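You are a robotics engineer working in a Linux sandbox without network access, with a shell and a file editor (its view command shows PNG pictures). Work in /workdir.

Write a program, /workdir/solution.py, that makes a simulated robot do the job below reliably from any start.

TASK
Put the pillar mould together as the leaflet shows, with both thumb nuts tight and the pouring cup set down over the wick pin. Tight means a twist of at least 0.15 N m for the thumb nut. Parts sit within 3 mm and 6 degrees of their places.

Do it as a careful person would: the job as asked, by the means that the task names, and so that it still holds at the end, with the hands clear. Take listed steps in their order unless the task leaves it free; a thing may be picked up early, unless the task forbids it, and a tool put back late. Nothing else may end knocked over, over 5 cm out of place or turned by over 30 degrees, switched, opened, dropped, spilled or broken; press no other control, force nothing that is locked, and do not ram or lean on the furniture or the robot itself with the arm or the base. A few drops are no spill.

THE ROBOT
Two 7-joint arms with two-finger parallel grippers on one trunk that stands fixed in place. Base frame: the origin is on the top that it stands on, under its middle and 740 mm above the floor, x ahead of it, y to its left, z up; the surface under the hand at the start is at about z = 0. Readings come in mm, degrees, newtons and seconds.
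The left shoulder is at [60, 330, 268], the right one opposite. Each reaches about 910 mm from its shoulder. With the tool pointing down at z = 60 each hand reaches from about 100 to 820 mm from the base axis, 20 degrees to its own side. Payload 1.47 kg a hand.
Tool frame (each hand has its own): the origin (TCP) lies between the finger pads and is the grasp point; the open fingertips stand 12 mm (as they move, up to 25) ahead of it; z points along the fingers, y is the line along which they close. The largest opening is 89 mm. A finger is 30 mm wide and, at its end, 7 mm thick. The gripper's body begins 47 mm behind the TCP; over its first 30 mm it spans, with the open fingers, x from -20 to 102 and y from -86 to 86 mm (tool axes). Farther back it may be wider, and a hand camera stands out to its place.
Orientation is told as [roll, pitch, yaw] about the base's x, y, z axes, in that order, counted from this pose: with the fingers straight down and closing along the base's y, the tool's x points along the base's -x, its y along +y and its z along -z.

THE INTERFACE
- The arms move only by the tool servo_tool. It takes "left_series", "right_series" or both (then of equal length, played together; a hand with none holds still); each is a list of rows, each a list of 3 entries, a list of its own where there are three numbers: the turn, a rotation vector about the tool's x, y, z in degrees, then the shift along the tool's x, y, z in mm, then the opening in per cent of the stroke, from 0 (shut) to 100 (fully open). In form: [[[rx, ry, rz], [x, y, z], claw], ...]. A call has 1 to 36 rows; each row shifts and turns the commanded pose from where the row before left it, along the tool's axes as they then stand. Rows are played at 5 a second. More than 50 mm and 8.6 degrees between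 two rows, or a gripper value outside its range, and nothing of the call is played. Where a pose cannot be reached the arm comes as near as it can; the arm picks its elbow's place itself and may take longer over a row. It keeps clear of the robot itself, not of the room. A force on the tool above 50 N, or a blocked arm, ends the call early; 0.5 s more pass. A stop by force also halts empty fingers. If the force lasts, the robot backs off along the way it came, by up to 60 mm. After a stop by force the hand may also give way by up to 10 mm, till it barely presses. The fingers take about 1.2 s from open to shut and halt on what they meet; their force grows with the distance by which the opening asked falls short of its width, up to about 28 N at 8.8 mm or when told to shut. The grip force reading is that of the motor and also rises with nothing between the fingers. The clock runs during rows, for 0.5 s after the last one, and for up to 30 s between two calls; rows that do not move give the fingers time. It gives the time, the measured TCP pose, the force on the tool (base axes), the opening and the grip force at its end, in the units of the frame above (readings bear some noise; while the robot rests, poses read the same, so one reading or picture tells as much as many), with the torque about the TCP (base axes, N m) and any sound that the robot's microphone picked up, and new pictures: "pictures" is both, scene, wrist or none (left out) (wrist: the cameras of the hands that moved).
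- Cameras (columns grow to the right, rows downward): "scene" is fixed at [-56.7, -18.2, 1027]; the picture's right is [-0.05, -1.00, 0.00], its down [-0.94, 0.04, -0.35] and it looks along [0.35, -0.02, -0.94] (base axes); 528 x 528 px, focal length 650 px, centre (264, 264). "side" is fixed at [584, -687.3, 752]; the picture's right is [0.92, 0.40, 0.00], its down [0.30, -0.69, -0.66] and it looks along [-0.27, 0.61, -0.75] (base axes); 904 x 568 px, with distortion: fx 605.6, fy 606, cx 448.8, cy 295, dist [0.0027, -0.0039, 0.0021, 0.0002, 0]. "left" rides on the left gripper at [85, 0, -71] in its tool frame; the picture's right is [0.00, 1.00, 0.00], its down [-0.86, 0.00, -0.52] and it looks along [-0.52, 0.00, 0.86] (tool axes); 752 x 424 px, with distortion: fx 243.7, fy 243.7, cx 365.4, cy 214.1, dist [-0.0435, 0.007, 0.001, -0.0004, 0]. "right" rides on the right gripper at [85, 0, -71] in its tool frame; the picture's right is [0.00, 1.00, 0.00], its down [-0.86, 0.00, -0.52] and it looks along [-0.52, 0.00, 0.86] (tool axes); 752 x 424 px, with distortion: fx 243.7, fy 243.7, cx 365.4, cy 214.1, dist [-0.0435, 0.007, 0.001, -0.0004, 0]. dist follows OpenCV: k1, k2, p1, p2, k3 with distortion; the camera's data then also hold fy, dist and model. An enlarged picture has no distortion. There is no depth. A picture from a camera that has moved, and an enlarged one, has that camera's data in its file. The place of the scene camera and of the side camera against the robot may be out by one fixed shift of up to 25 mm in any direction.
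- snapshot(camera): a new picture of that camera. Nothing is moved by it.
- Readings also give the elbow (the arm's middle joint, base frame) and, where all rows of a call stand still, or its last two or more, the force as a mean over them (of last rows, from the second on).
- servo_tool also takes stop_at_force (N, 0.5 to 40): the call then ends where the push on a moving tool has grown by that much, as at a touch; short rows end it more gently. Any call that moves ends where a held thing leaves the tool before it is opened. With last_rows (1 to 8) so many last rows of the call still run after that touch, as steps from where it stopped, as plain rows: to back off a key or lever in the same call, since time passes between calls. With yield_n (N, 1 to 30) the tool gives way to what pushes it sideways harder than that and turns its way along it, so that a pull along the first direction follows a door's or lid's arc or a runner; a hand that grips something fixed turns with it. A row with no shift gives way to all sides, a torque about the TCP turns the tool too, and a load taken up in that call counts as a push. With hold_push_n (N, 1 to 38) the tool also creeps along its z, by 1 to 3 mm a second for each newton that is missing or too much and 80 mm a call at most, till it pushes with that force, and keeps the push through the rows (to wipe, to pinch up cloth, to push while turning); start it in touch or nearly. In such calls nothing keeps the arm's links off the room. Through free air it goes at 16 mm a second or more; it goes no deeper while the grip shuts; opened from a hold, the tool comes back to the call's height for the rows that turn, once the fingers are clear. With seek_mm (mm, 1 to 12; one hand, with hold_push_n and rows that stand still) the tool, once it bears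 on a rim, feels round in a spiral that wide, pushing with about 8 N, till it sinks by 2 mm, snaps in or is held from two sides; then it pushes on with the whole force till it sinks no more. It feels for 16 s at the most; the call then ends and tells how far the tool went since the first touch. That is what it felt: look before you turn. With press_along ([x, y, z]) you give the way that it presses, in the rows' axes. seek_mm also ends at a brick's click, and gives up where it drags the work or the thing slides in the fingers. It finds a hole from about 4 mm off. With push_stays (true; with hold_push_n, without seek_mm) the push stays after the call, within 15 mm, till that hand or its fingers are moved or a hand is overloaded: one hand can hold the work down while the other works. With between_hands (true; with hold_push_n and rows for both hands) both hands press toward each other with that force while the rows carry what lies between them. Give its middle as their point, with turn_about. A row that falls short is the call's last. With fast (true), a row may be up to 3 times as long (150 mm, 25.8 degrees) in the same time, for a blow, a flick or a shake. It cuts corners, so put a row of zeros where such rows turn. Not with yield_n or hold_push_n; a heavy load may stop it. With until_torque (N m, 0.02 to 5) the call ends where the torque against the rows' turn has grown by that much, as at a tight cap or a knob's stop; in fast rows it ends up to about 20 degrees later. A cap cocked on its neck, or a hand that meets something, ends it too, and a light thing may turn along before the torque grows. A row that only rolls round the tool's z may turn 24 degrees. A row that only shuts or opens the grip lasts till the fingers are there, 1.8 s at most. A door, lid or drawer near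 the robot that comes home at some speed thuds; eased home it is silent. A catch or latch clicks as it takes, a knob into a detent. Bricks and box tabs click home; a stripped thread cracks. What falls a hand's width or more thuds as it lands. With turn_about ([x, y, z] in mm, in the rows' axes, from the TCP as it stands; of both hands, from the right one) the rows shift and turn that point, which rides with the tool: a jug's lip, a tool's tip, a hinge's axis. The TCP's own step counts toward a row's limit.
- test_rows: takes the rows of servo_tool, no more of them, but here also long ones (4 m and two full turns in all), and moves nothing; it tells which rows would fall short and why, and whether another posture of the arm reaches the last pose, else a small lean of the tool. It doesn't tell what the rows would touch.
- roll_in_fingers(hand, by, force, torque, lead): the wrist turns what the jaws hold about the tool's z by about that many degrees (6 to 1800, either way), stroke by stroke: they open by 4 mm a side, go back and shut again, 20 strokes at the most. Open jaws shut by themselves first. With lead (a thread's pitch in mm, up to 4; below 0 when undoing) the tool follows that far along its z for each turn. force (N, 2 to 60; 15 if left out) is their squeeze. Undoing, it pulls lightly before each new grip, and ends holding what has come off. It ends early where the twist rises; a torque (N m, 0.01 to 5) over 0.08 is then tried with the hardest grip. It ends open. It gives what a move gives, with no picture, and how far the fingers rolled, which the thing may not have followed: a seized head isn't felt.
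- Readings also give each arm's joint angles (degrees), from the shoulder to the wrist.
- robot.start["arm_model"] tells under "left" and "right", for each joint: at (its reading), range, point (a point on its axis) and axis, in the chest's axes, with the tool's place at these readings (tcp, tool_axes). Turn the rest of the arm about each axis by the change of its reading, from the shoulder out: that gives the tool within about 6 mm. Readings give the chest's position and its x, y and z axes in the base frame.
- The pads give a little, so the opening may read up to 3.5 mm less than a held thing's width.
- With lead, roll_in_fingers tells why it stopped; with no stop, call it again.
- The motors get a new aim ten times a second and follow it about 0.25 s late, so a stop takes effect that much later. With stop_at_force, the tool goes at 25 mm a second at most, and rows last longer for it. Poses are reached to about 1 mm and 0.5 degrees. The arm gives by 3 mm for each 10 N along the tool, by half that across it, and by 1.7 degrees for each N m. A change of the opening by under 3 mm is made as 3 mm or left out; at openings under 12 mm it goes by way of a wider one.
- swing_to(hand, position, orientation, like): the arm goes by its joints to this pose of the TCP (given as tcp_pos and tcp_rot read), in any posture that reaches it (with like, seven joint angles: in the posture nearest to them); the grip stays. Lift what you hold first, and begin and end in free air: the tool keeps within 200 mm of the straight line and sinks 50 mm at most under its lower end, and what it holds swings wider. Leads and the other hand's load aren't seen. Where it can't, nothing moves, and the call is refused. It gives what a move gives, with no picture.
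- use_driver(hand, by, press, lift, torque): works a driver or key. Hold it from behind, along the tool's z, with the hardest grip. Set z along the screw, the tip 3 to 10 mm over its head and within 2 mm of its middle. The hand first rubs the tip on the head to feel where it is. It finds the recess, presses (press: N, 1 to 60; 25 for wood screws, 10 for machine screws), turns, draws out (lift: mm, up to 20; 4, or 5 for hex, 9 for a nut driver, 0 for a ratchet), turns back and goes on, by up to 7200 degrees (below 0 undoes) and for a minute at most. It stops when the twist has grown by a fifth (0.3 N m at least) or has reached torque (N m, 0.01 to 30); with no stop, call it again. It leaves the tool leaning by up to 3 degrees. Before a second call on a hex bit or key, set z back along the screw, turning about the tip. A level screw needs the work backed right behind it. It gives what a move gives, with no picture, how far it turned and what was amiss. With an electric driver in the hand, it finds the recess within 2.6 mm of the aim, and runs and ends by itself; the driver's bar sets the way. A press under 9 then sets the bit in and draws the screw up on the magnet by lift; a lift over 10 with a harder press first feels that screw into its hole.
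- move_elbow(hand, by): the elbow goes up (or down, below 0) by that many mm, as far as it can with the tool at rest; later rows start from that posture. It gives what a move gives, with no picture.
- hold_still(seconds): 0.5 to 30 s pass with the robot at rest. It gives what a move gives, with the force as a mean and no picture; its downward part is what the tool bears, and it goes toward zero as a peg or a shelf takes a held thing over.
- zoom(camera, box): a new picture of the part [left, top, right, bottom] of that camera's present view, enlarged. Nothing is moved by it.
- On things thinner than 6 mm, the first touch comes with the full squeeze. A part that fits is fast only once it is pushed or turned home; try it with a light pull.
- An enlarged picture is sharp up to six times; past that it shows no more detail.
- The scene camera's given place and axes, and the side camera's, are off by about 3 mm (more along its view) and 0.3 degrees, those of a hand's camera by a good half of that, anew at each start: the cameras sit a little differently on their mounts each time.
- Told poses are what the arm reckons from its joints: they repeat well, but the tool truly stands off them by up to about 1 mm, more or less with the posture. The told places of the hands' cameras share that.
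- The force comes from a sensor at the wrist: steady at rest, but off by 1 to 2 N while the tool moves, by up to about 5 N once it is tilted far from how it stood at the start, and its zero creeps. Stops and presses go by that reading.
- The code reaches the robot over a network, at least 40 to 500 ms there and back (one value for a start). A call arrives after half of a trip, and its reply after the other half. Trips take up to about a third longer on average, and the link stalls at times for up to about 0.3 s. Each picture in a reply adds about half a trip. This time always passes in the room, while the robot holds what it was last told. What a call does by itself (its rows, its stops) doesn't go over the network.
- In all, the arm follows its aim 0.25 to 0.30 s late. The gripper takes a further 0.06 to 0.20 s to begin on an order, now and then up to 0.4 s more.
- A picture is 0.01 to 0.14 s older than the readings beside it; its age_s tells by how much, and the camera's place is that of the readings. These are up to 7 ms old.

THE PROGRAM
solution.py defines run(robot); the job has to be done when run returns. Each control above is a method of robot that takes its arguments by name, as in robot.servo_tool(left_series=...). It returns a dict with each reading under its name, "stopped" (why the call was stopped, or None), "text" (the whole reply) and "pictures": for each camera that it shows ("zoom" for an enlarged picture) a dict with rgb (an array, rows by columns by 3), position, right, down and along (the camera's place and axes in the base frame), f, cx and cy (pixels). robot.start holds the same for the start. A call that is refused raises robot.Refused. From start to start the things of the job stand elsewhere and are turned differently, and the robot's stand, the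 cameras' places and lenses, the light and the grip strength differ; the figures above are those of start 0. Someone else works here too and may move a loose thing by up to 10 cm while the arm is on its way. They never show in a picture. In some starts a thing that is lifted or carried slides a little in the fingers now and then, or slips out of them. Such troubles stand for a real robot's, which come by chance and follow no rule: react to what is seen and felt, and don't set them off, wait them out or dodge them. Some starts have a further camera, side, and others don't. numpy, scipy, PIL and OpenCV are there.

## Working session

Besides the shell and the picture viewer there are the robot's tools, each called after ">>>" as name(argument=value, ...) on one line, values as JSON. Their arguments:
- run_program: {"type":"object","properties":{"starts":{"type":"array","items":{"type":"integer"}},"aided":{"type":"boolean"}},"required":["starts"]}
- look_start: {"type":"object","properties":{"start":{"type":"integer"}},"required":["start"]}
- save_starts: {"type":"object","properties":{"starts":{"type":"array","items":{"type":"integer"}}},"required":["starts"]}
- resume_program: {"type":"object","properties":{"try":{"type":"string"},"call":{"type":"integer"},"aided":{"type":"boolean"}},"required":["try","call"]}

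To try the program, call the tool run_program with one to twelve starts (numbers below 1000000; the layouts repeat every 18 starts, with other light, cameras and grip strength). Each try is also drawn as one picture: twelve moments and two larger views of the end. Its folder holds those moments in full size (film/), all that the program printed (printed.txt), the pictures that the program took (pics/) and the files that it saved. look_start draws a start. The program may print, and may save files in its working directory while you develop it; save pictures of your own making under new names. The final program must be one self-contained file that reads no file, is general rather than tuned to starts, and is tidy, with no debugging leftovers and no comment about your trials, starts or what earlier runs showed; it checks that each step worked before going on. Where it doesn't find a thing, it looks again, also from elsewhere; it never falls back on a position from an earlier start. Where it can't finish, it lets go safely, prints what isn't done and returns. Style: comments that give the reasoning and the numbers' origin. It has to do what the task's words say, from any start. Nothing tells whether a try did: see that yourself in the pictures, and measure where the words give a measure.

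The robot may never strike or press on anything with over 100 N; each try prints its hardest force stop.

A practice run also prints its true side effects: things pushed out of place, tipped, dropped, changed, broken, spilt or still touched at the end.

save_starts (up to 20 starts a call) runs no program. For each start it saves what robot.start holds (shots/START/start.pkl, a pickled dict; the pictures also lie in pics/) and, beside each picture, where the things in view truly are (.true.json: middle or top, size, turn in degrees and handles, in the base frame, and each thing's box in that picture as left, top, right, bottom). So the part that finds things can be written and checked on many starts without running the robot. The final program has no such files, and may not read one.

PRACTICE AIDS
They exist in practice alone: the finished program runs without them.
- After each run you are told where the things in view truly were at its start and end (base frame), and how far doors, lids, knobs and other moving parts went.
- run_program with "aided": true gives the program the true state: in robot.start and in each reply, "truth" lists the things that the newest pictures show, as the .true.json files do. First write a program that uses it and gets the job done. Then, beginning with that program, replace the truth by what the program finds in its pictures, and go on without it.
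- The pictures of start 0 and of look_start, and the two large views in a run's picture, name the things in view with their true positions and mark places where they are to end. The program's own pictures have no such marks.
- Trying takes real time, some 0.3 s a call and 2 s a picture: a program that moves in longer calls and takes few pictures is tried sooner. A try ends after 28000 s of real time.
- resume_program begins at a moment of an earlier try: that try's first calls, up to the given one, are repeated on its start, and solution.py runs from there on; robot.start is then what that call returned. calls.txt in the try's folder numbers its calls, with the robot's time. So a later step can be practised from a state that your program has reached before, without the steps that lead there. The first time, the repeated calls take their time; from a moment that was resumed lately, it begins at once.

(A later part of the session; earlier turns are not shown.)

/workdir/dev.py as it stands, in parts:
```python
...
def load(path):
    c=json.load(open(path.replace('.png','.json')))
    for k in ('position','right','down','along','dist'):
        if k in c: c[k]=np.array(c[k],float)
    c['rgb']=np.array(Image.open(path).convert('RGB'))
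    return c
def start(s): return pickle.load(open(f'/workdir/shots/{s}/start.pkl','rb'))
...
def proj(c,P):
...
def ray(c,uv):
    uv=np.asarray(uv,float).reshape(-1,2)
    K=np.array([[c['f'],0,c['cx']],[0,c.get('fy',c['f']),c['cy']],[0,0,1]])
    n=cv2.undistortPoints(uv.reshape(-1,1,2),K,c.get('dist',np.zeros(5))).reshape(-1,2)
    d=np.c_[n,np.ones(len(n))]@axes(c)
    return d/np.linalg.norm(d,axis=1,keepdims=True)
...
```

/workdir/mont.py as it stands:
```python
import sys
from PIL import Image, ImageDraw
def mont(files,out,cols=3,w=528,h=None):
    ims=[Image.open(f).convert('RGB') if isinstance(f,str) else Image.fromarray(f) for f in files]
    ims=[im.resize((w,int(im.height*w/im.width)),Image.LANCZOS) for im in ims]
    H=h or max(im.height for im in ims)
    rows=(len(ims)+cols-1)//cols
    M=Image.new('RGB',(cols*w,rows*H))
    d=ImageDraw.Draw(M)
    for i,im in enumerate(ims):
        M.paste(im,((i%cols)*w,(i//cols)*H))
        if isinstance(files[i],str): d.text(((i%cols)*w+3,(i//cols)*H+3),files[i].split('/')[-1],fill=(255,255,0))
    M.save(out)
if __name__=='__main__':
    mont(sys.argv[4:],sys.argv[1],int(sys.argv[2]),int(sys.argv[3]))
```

View /workdir/v/a.png

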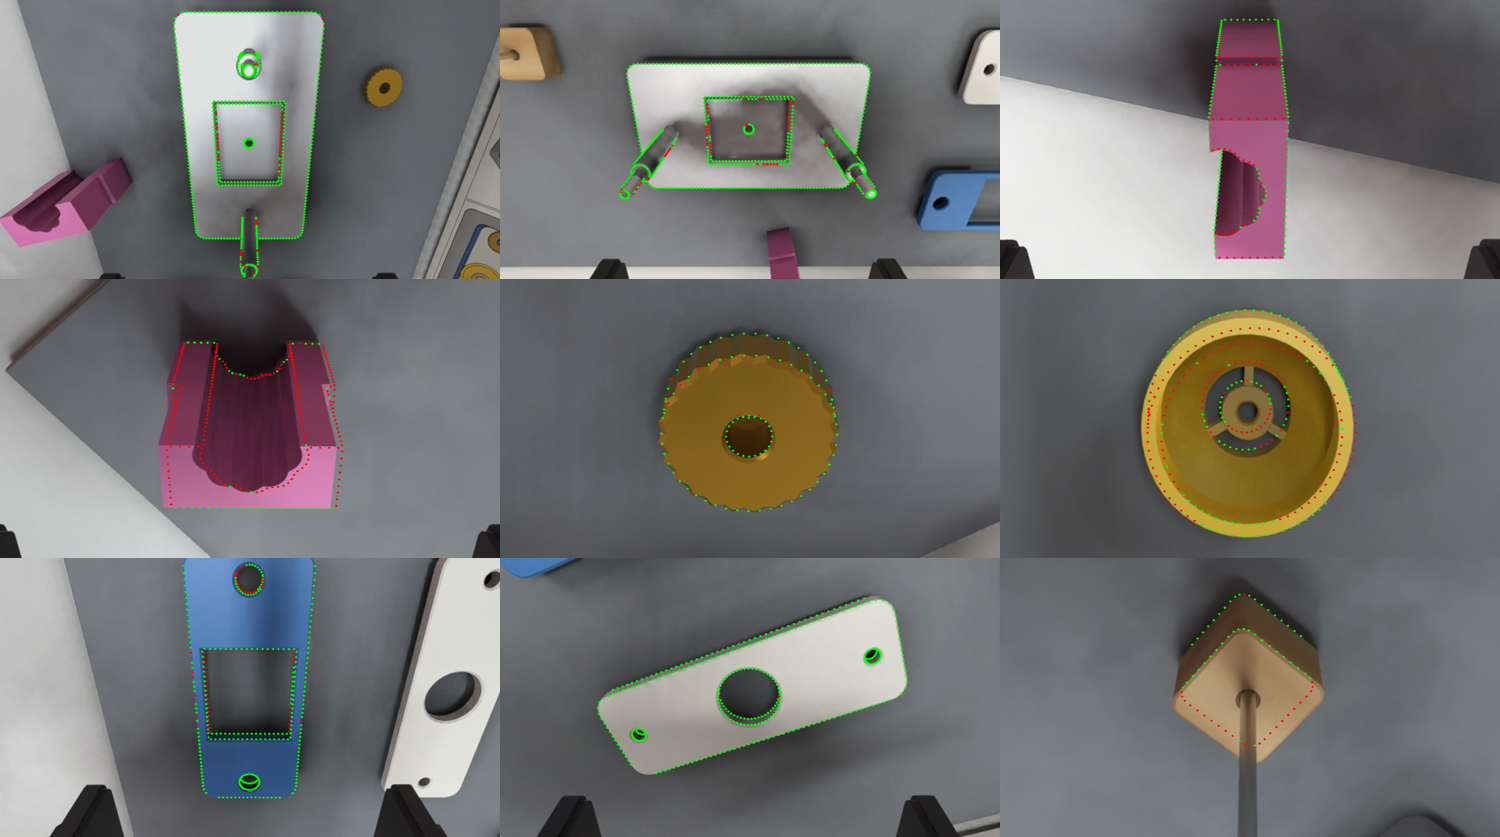

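```bash
cd /workdir; python3 -c "
from dev import *
from mont import mont
def tri(obs):
    A=0;b=0
    for c,uv in obs:
        d=ray(c,uv)[0];M=np.eye(3)-np.outer(d,d);A=A+M;b=b+M@c['position']
    return np.linalg.solve(A,b).round(1)
sc=start(0)['pictures']['scene']; z=load('runs/003_start0/pics/034_zoom.png'); k=z['rgb'].shape[1]/780
print(tri([(sc,(226,409)),(z,((1036-780)*k,(1181-984)*k))]),tri([(sc,(262,408)),(z,((1027-780)*k,(1198-984)*k))]))
ims=[]
def wire(c,im,pts,col):
    for u in proj(c,np.array(pts,float)): cv2.circle(im,(int(u[0]),int(u[1])),1,col,-1)
for c in (z,start(15)['pictures']['scene'],start(2)['pictures']['side'],start(6)['pictures']['scene']):
    im=c['rgb'].copy(); a=np.linspace(0,6.28,40)
    for zz in (0,50): wire(c,im,np.c_[50*np.cos(a),50*np.sin(a),0*a+zz],(0,255,0))
    wire(c,im,[(x,y,125) for x in range(-40,80,6) for y in(-30,30)]+[(75,y,125) for y in range(-30,30,6)],(255,0,0))
    for y in(330,-330):
      for zz in (0,150): wire(c,im,np.c_[60+63*np.cos(a),y+63*np.sin(a),0*a+zz],(0,255,255))
    ims.append(im)
mont(ims,'v/a.png',2,640,h=560)
"
```

```text
[ 67.2  23.3 104.8] [ 71.3 -22.5 103.7]
```

View /workdir/v/a.png

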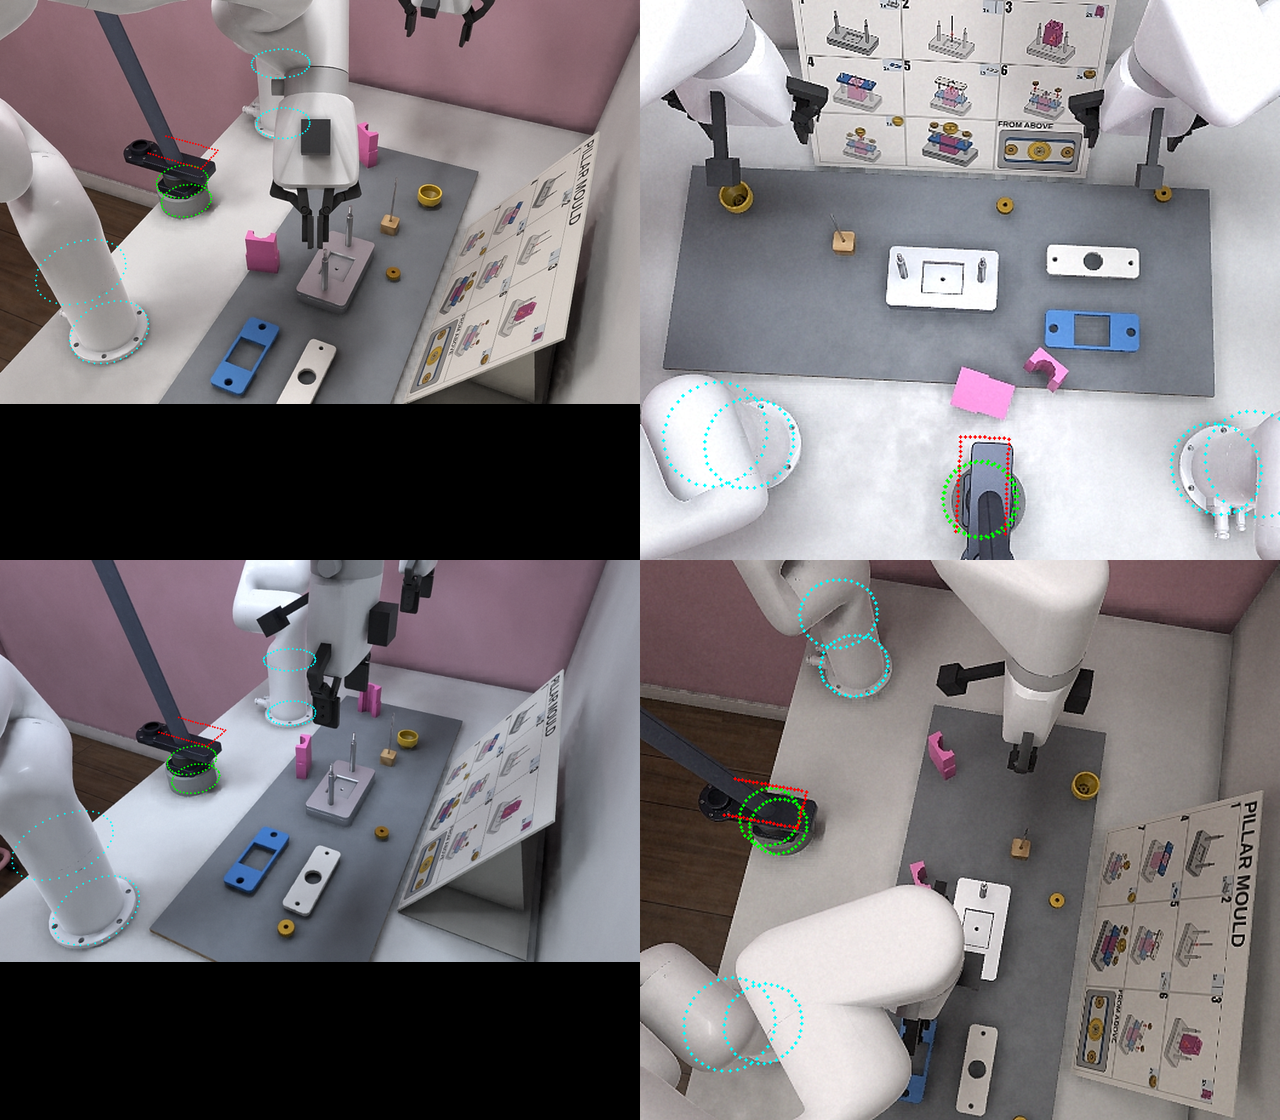

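```bash
cd /workdir; ls -la . src
```

```text
.:
total 88
drwxr-xr-x  8 agent agent 4096 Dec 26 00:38 .
drwxr-xr-x 22 root  root  4096 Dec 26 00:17 ..
-rw-r--r--  1 agent agent 1851 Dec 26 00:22 dev.py
-rw-r--r--  1 agent agent 2528 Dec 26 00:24 exp_base.py
-rw-r--r--  1 agent agent 1783 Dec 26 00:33 k1.py
-rw-r--r--  1 agent agent 1078 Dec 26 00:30 m1.pkl
-rw-r--r--  1 agent agent 2027 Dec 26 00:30 m1.py
-rw-r--r--  1 agent agent 1611 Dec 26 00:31 m1f.py
-rw-r--r--  1 agent agent 2789 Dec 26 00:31 m2.py
-rw-r--r--  1 agent agent 3529 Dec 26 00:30 meas.py
-rw-r--r--  1 agent agent  701 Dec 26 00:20 mont.py
drwxr-xr-x  2 agent agent 4096 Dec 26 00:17 pics
drwxr-xr-x  5 agent agent 4096 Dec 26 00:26 runs
drwxr-xr-x 20 agent agent 4096 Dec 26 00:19 shots
-rw-r--r--  1 agent agent 4471 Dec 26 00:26 solution.py
drwxr-xr-x  2 agent agent 4096 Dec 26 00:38 src
drwxr-xr-x  3 agent agent 4096 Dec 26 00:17 start0
-rw-r--r--  1 agent agent 1269 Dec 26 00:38 t1.py
drwxr-xr-x  2 agent agent 4096 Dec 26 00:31 v
-rw-r--r--  1 agent agent  826 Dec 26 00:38 vt.py

src:
total 44
drwxr-xr-x 2 agent agent  4096 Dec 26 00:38 .
drwxr-xr-x 8 agent agent  4096 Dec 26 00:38 ..
-rw-r--r-- 1 agent agent  2216 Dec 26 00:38 10_head.py
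-rw-r--r-- 1 agent agent 10747 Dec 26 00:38 20_shapes.py
-rw-r--r-- 1 agent agent 18595 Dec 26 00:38 30_vision.py
```

```bash
cd /workdir; cat src/10_head.py src/20_shapes.py
```

```text
"""Put the pillar mould together as its leaflet shows.

Order: wick pin, two mould halves, clamp collar, top plate, two thumb nuts, pouring cup.
Each part is found with the hand cameras by fitting its outline to enlarged pictures,
picked up, measured again in the fingers, lowered into place under a force guard and
looked at once more. Lengths are in mm, angles in degrees, forces in N.
"""
import math

import cv2
import numpy as np
from scipy.spatial.transform import Rotation


class Setback(Exception):
    """A step went wrong in a way that a new look and a new attempt may mend."""


class GiveUp(Exception):
    """The job cannot be finished."""


# ----------------------------------------------------------------------------------------
# Poses: 4 x 4 matrices
# ----------------------------------------------------------------------------------------

X, Y, Z = np.eye(3)


def shift(*offset):
    pose = np.eye(4)
    pose[:3, 3] = np.hstack(offset)
    return pose


def turn(axis, angle=1.0):
    """The rotation by the rotation vector axis * angle."""
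    pose = np.eye(4)
    pose[:3, :3] = Rotation.from_rotvec(np.multiply(axis, angle), degrees=True).as_matrix()
    return pose


def inverse(pose):
    return np.linalg.inv(pose)


def apply(pose, points):
    return np.asarray(points, float) @ pose[:3, :3].T + pose[:3, 3]


def place(pose):
    return pose[:3, 3].copy()


def rotation_vector(pose):
    return Rotation.from_matrix(pose[:3, :3]).as_rotvec(degrees=True)


def heading(direction):
    return math.degrees(math.atan2(direction[1], direction[0]))


def angle_between(a, b):
    return math.degrees(math.atan2(np.linalg.norm(np.cross(a, b)), np.dot(a, b)))


def unit(vectors):
    return vectors / (np.linalg.norm(vectors, axis=-1, keepdims=True) + 1e-12)


def wrap(angle):
    return (angle + 180) % 360 - 180


def at_height(pose, z):
    return shift(0, 0, z - pose[2, 3]) @ pose


def least_turn(a, b):
    """The smallest rotation that takes direction a to direction b."""
    return turn(unit(np.cross(a, b)), angle_between(a, b))


FINGERS_DOWN = np.diag([-1.0, 1.0, -1.0, 1.0])


def pointing_down(position, yaw):
    return shift(position) @ turn(Z, yaw) @ FINGERS_DOWN


# ----------------------------------------------------------------------------------------
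# The kit. All sizes were measured in enlarged pictures. Each shape stands on z = 0 in its
# own frame, the way up that the leaflet shows, with its long side along x.
# ----------------------------------------------------------------------------------------

BOARD_TOP = 9.0      # the work board lies on the table, which is at z = 0
STUD_SPAN = 56.0     # from the middle of the mould base to each stud
BASE_TOP = 25.0      # this and the following heights count from the board
POCKET_FLOOR = 17.0
STUD_TIP = 121.0
PIN_LENGTH = 125.0


def outline(points, closed=False, spacing=2.5):
    """Sample points and tangents along a chain of straight edges."""
    points = np.array(points, float)
    ends = np.roll(points, -1, axis=0) if closed else points[1:]
    rows = []
    for a, b in zip(points, ends):
        count = max(1, round(np.linalg.norm(b - a) / spacing))
        share = (np.arange(count)[:, None] + 0.5) / count
        rows.append(np.hstack([a + share * (b - a), np.tile(unit(b - a), (count, 1))]))
    return np.vstack(rows)


def ring(radius, z, x=0.0):
    angle = np.linspace(0, 2 * np.pi, int(16 + 2.5 * radius), endpoint=False)
    cos, sin = np.cos(angle), np.sin(angle)
    return np.c_[x + radius * cos, radius * sin, np.full(len(angle), z), -sin, cos, 0 * sin]


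def rectangle(half_x, half_y, z, radius=0.0):
    corners = [(sx * (half_x - radius) + radius * math.cos(a),
                sy * (half_y - radius) + radius * math.sin(a), z)
               for k, (sx, sy) in enumerate([(1, 1), (-1, 1), (-1, -1), (1, -1)])
               for a in np.radians(90 * k + np.linspace(0, 90, 5 if radius else 1))]
    return outline(corners, closed=True)


def in_slab(x, y, z, half_x, half_y, height, radius):
    corner = np.hypot(np.maximum(abs(x) - half_x + radius, 0),
                      np.maximum(abs(y) - half_y + radius, 0))
    return (corner < radius) & (z > 0) & (z < height)


class Shape:
    """A part's body (solid), the edges that show in a picture, and its colour.

    cones are the round walls (x, r0, z0, r1, z1), whose outline depends on the viewpoint.
    rests are the tilts (rotation vectors) in which the part can lie on a flat top.
    """

    def __init__(self, name, low, high, solid, edges, cones=(), colour=None, rests=(),
                 is_round=False):
        self.name, self.solid, self.cones, self.colour = name, solid, cones, colour
        self.low, self.high = np.array(low, float), np.array(high, float)
        self.middle = (self.low + self.high) / 2
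        self.radius = np.linalg.norm(self.high - self.middle)
        self.edges = np.vstack(edges)
        self.rests = [turn(tilt) for tilt in [(0, 0, 0), *rests]]
        self.is_round = is_round
        axes = [np.linspace(a + 0.2, b - 0.2, math.ceil((b - a) / 2) + 1)
                for a, b in zip(low, high)]
        grid = np.stack(np.meshgrid(*axes, indexing="ij"), -1).reshape(-1, 3)
        grid = grid[self.contains(grid)]
        buried = np.all([self.contains(grid + step) for step in 2 * np.vstack([X, Y, Z, -X, -Y, -Z])], 0)
        self.skin = grid[~buried]

    def contains(self, points):
        inside = np.all((points > self.low) & (points < self.high), axis=-1)
        inside[inside] = self.solid(*points[inside].T)
        return inside

    def edges_from(self, eye):
        """All edge samples, with the outlines of the round walls as seen from eye."""
        rows = [self.edges]
        for x, r0, z0, r1, z1 in self.cones:
            distance = math.hypot(eye[0] - x, eye[1])
            level_radius = r0 + (r1 - r0) * (eye[2] - z0) / (z1 - z0)
            if abs(level_radius) < distance:
                for side in (1, -1):
                    a = math.atan2(eye[1], eye[0] - x) + side * math.acos(level_radius / distance)
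                    rows.append(outline([(x + r * math.cos(a), r * math.sin(a), z)
                                         for r, z in ((r0, z0), (r1, z1))]))
        return np.vstack(rows)


def base_shape():
    def solid(x, y, z):
        flare = np.clip(z - (BASE_TOP - 2), 0, None)
        pocket = (abs(x) < 28.6 + flare) & (abs(y) < 22.6 + flare) & (z > POCKET_FLOOR - 0.01)
        stud = np.hypot(abs(x) - STUD_SPAN, y) < np.where(z < 97.4, 5.4, 2.85)
        return in_slab(x, y, z, 80, 45, BASE_TOP - 0.4, 7) & ~pocket | stud

    edges = [rectangle(80, 45, BASE_TOP - 0.3, 7), rectangle(30.5, 24.5, BASE_TOP),
             rectangle(28.65, 22.65, BASE_TOP - 1.85), ring(3.6, POCKET_FLOOR)]
    cones = []
    for x in (STUD_SPAN, -STUD_SPAN):
        edges += [ring(2.0, STUD_TIP, x), ring(4.7, 97.5, x)]
        cones += [(x, 5.45, 30, 5.45, 95), (x, 2.93, 99, 2.93, 118)]
    return Shape("mould base", (-80, -45, 0), (80, 45, STUD_TIP), solid, edges, cones)


def half_shape():
    """The frame's origin lies on the axis of the fluted cavity, which opens toward -y."""
    def flute(angle):
        return 14.7 + 1.4 * abs(np.sin(5 * angle))

    def solid(x, y, z):
        return (abs(x) < np.where(z < 40, 28, 25)) & (np.hypot(x, y) > flute(np.arctan2(y, x)))

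    angle = np.linspace(0, np.pi, 31)
    cavity = np.c_[flute(angle) * np.cos(angle), flute(angle) * np.sin(angle)].tolist()
    edges = [outline([(*p, z) for p in cavity + [(-w, 0), (-w, 22), (w, 22), (w, 0)]], True)
             for z, w in ((0, 28), (80, 25))]
    for s in (1, -1):
        edges += [outline([(28 * s, y, 0), (28 * s, y, 40), (25 * s, y, 40), (25 * s, y, 80)])
                  for y in (0, 22)]
        edges += [outline([(w * s, 0, 40), (w * s, 22, 40)]) for w in (25, 28)]
        edges.append(outline([(14.7 * s, 0, 0), (14.7 * s, 0, 80)]))
    return Shape("mould half", (-28, 0, 0), (28, 22, 80), solid, edges, colour="pink",
                 rests=[90 * X, -90 * X, 90 * Y, -90 * Y, 180 * Y])


def flat_shape(name, half_y, bore, in_window, window_edge, colour):
    """Collar and plate: 136 long and 8 thick; their openings have 1 mm chamfers."""
    def solid(x, y, z):
        flare = np.clip(abs(z - 4) - 3, 0, None)
        rim = np.clip(abs(z - 4) - 3.3, 0, None)
        return (in_slab(x, y, z, 68 - rim, half_y - rim, 8, 8) & ~in_window(x, y, flare + 0.05)
                & (np.hypot(abs(x) - STUD_SPAN, y) > bore + flare + 0.05))

    edges = [rectangle(68, half_y, z, 8) for z in (0.7, 7.3)]
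    for z in (1, 7):
        edges += [window_edge(z), ring(bore, z, STUD_SPAN), ring(bore, z, -STUD_SPAN)]
    return Shape(name, (-68, -half_y, 0), (68, half_y, 8), solid, edges, colour=colour)


def round_shape(name, outer, inner, rings, colour, rests):
    """A turned part, from the (radius, height) corners of its outer and inner profile."""
    def solid(x, y, z):
        r = np.hypot(x, y)
        return ((r < np.interp(z, *np.transpose(outer)[::-1]) - 0.05)
                & (r > np.interp(z, *np.transpose(inner)[::-1]) + 0.05))

    r, height = np.max(outer, axis=0)
    cones = [(0, *a, *b) for a, b in zip(outer, outer[1:]) if b[1] - a[1] > 3]
    return Shape(name, (-r, -r, 0), (r, r, height), solid, [ring(*c) for c in rings], cones,
                 colour, rests, is_round=True)


BASE = base_shape()
HALF = half_shape()
COLLAR = flat_shape("clamp collar", 28, 6.0,
                    lambda x, y, more: (abs(x) < 25.55 + more) & (abs(y) < 22.6 + more),
                    lambda z: rectangle(25.55, 22.6, z), "blue")
PLATE = flat_shape("top plate", 23, 3.3, lambda x, y, more: np.hypot(x, y) < 14 + more,
                   lambda z: ring(14, z), None)
NUT = round_shape("thumb nut", [(7, 0), (7, 5), (12.6, 5.01), (12.6, 13.4), (12, 14)],
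                  [(4, 0), (3.3, 0.7), (3.3, 13.3), (4, 14)],
                  [(7, 0), (12.6, 5.3), (12.6, 13.4), (3.3, 0.7), (3.3, 13.3)],
                  "yellow", [45 * X, 90 * X, 135 * X, 180 * X])
CUP = round_shape("pouring cup", [(13.3, 0), (13.5, 7), (17, 7.01), (23, 15), (23, 31)],
                  [(2.3, 0), (2.3, 8), (10.4, 8.01), (20, 19), (20, 31)],
                  [(13.3, 0), (23, 15), (23, 31), (20, 31), (10.4, 8.1), (6.1, 8.1)],
                  "yellow", [55 * X, 90 * X, 180 * X])
PIN = round_shape("wick pin", [(1.4, 0), (2, 0.6), (2, PIN_LENGTH - 0.6), (1.4, PIN_LENGTH)],
                  [(-1, 0), (-1, PIN_LENGTH)], [(1.4, 0), (1.4, PIN_LENGTH)], None, [90 * X])
STAND = Shape("pin stand", (-13, -13, 0), (13, 13, 24),
              lambda x, y, z: in_slab(x, y, z, 13, 13, 23.5, 3.5),
              [rectangle(13, 13, z, 3.5) for z in (0, 23.4)], colour="wood")


class Part:
    """A shape at a pose in the robot's base frame."""

    def __init__(self, shape, pose):
        self.shape, self.pose = shape, pose

    @property
    def middle(self):
        return apply(self.pose, self.shape.middle)

    @property
    def axis(self):
        return self.pose[:3, 2]

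    @property
    def tilt(self):
        return angle_between(self.axis, Z)

    @property
    def skin(self):
        return apply(self.pose, self.shape.skin)


def resting(shape, attitude, xy, support):
    """The shape in that attitude, its middle over xy, its lowest point at height support."""
    middle = apply(attitude, shape.middle)
    lowest = apply(attitude, shape.skin)[:, 2].min() - 0.2
    return Part(shape, shift(xy[0] - middle[0], xy[1] - middle[1], support - lowest) @ attitude)


# ----------------------------------------------------------------------------------------
# The gripper, as boxes in its tool frame, measured in pictures taken square-on
# ----------------------------------------------------------------------------------------

STROKE = 88.9
CAMERA = np.array([85.0, 0.0, -71.0])


def tip_reach(width):
    """How far the fingertips stand ahead of the TCP: they swing on links 55 mm long."""
    return math.sqrt(55 ** 2 - (width / 2 - 8) ** 2) - 30


def gripper_boxes(width):
    """Rows of (low corner, high corner); the first two are the pads."""
    tip, inner = tip_reach(width), width / 2
    finger = [(15, 0, 7, 0, 39), (8, 7, 14, 8, 39), (12, 2, 19, 39, 56), (6, 8, 32, 50, 62),
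              (6, 8, 47, 58, 85)]  # half width in x; outward from the pad; back from the tip
    boxes = [[(-w, min(s * (inner + a), s * (inner + b)), tip - d),
              (w, max(s * (inner + a), s * (inner + b)), tip - c)]
             for w, a, b, c, d in finger for s in (1, -1)]
    boxes += [[(-22, -50, -80), (28, 50, -47)],      # palm
              [(-38, -50, -250), (38, 50, -80)],     # body and flange
              [(-51, -18, -118), (-22, 18, -76)],    # box on the side away from the camera
              [(69, -14, -102), (103, 14, -64)],     # camera
              [(38, -7, -125), (75, 7, -88)]]        # its rod
    return np.array(boxes, float)
```

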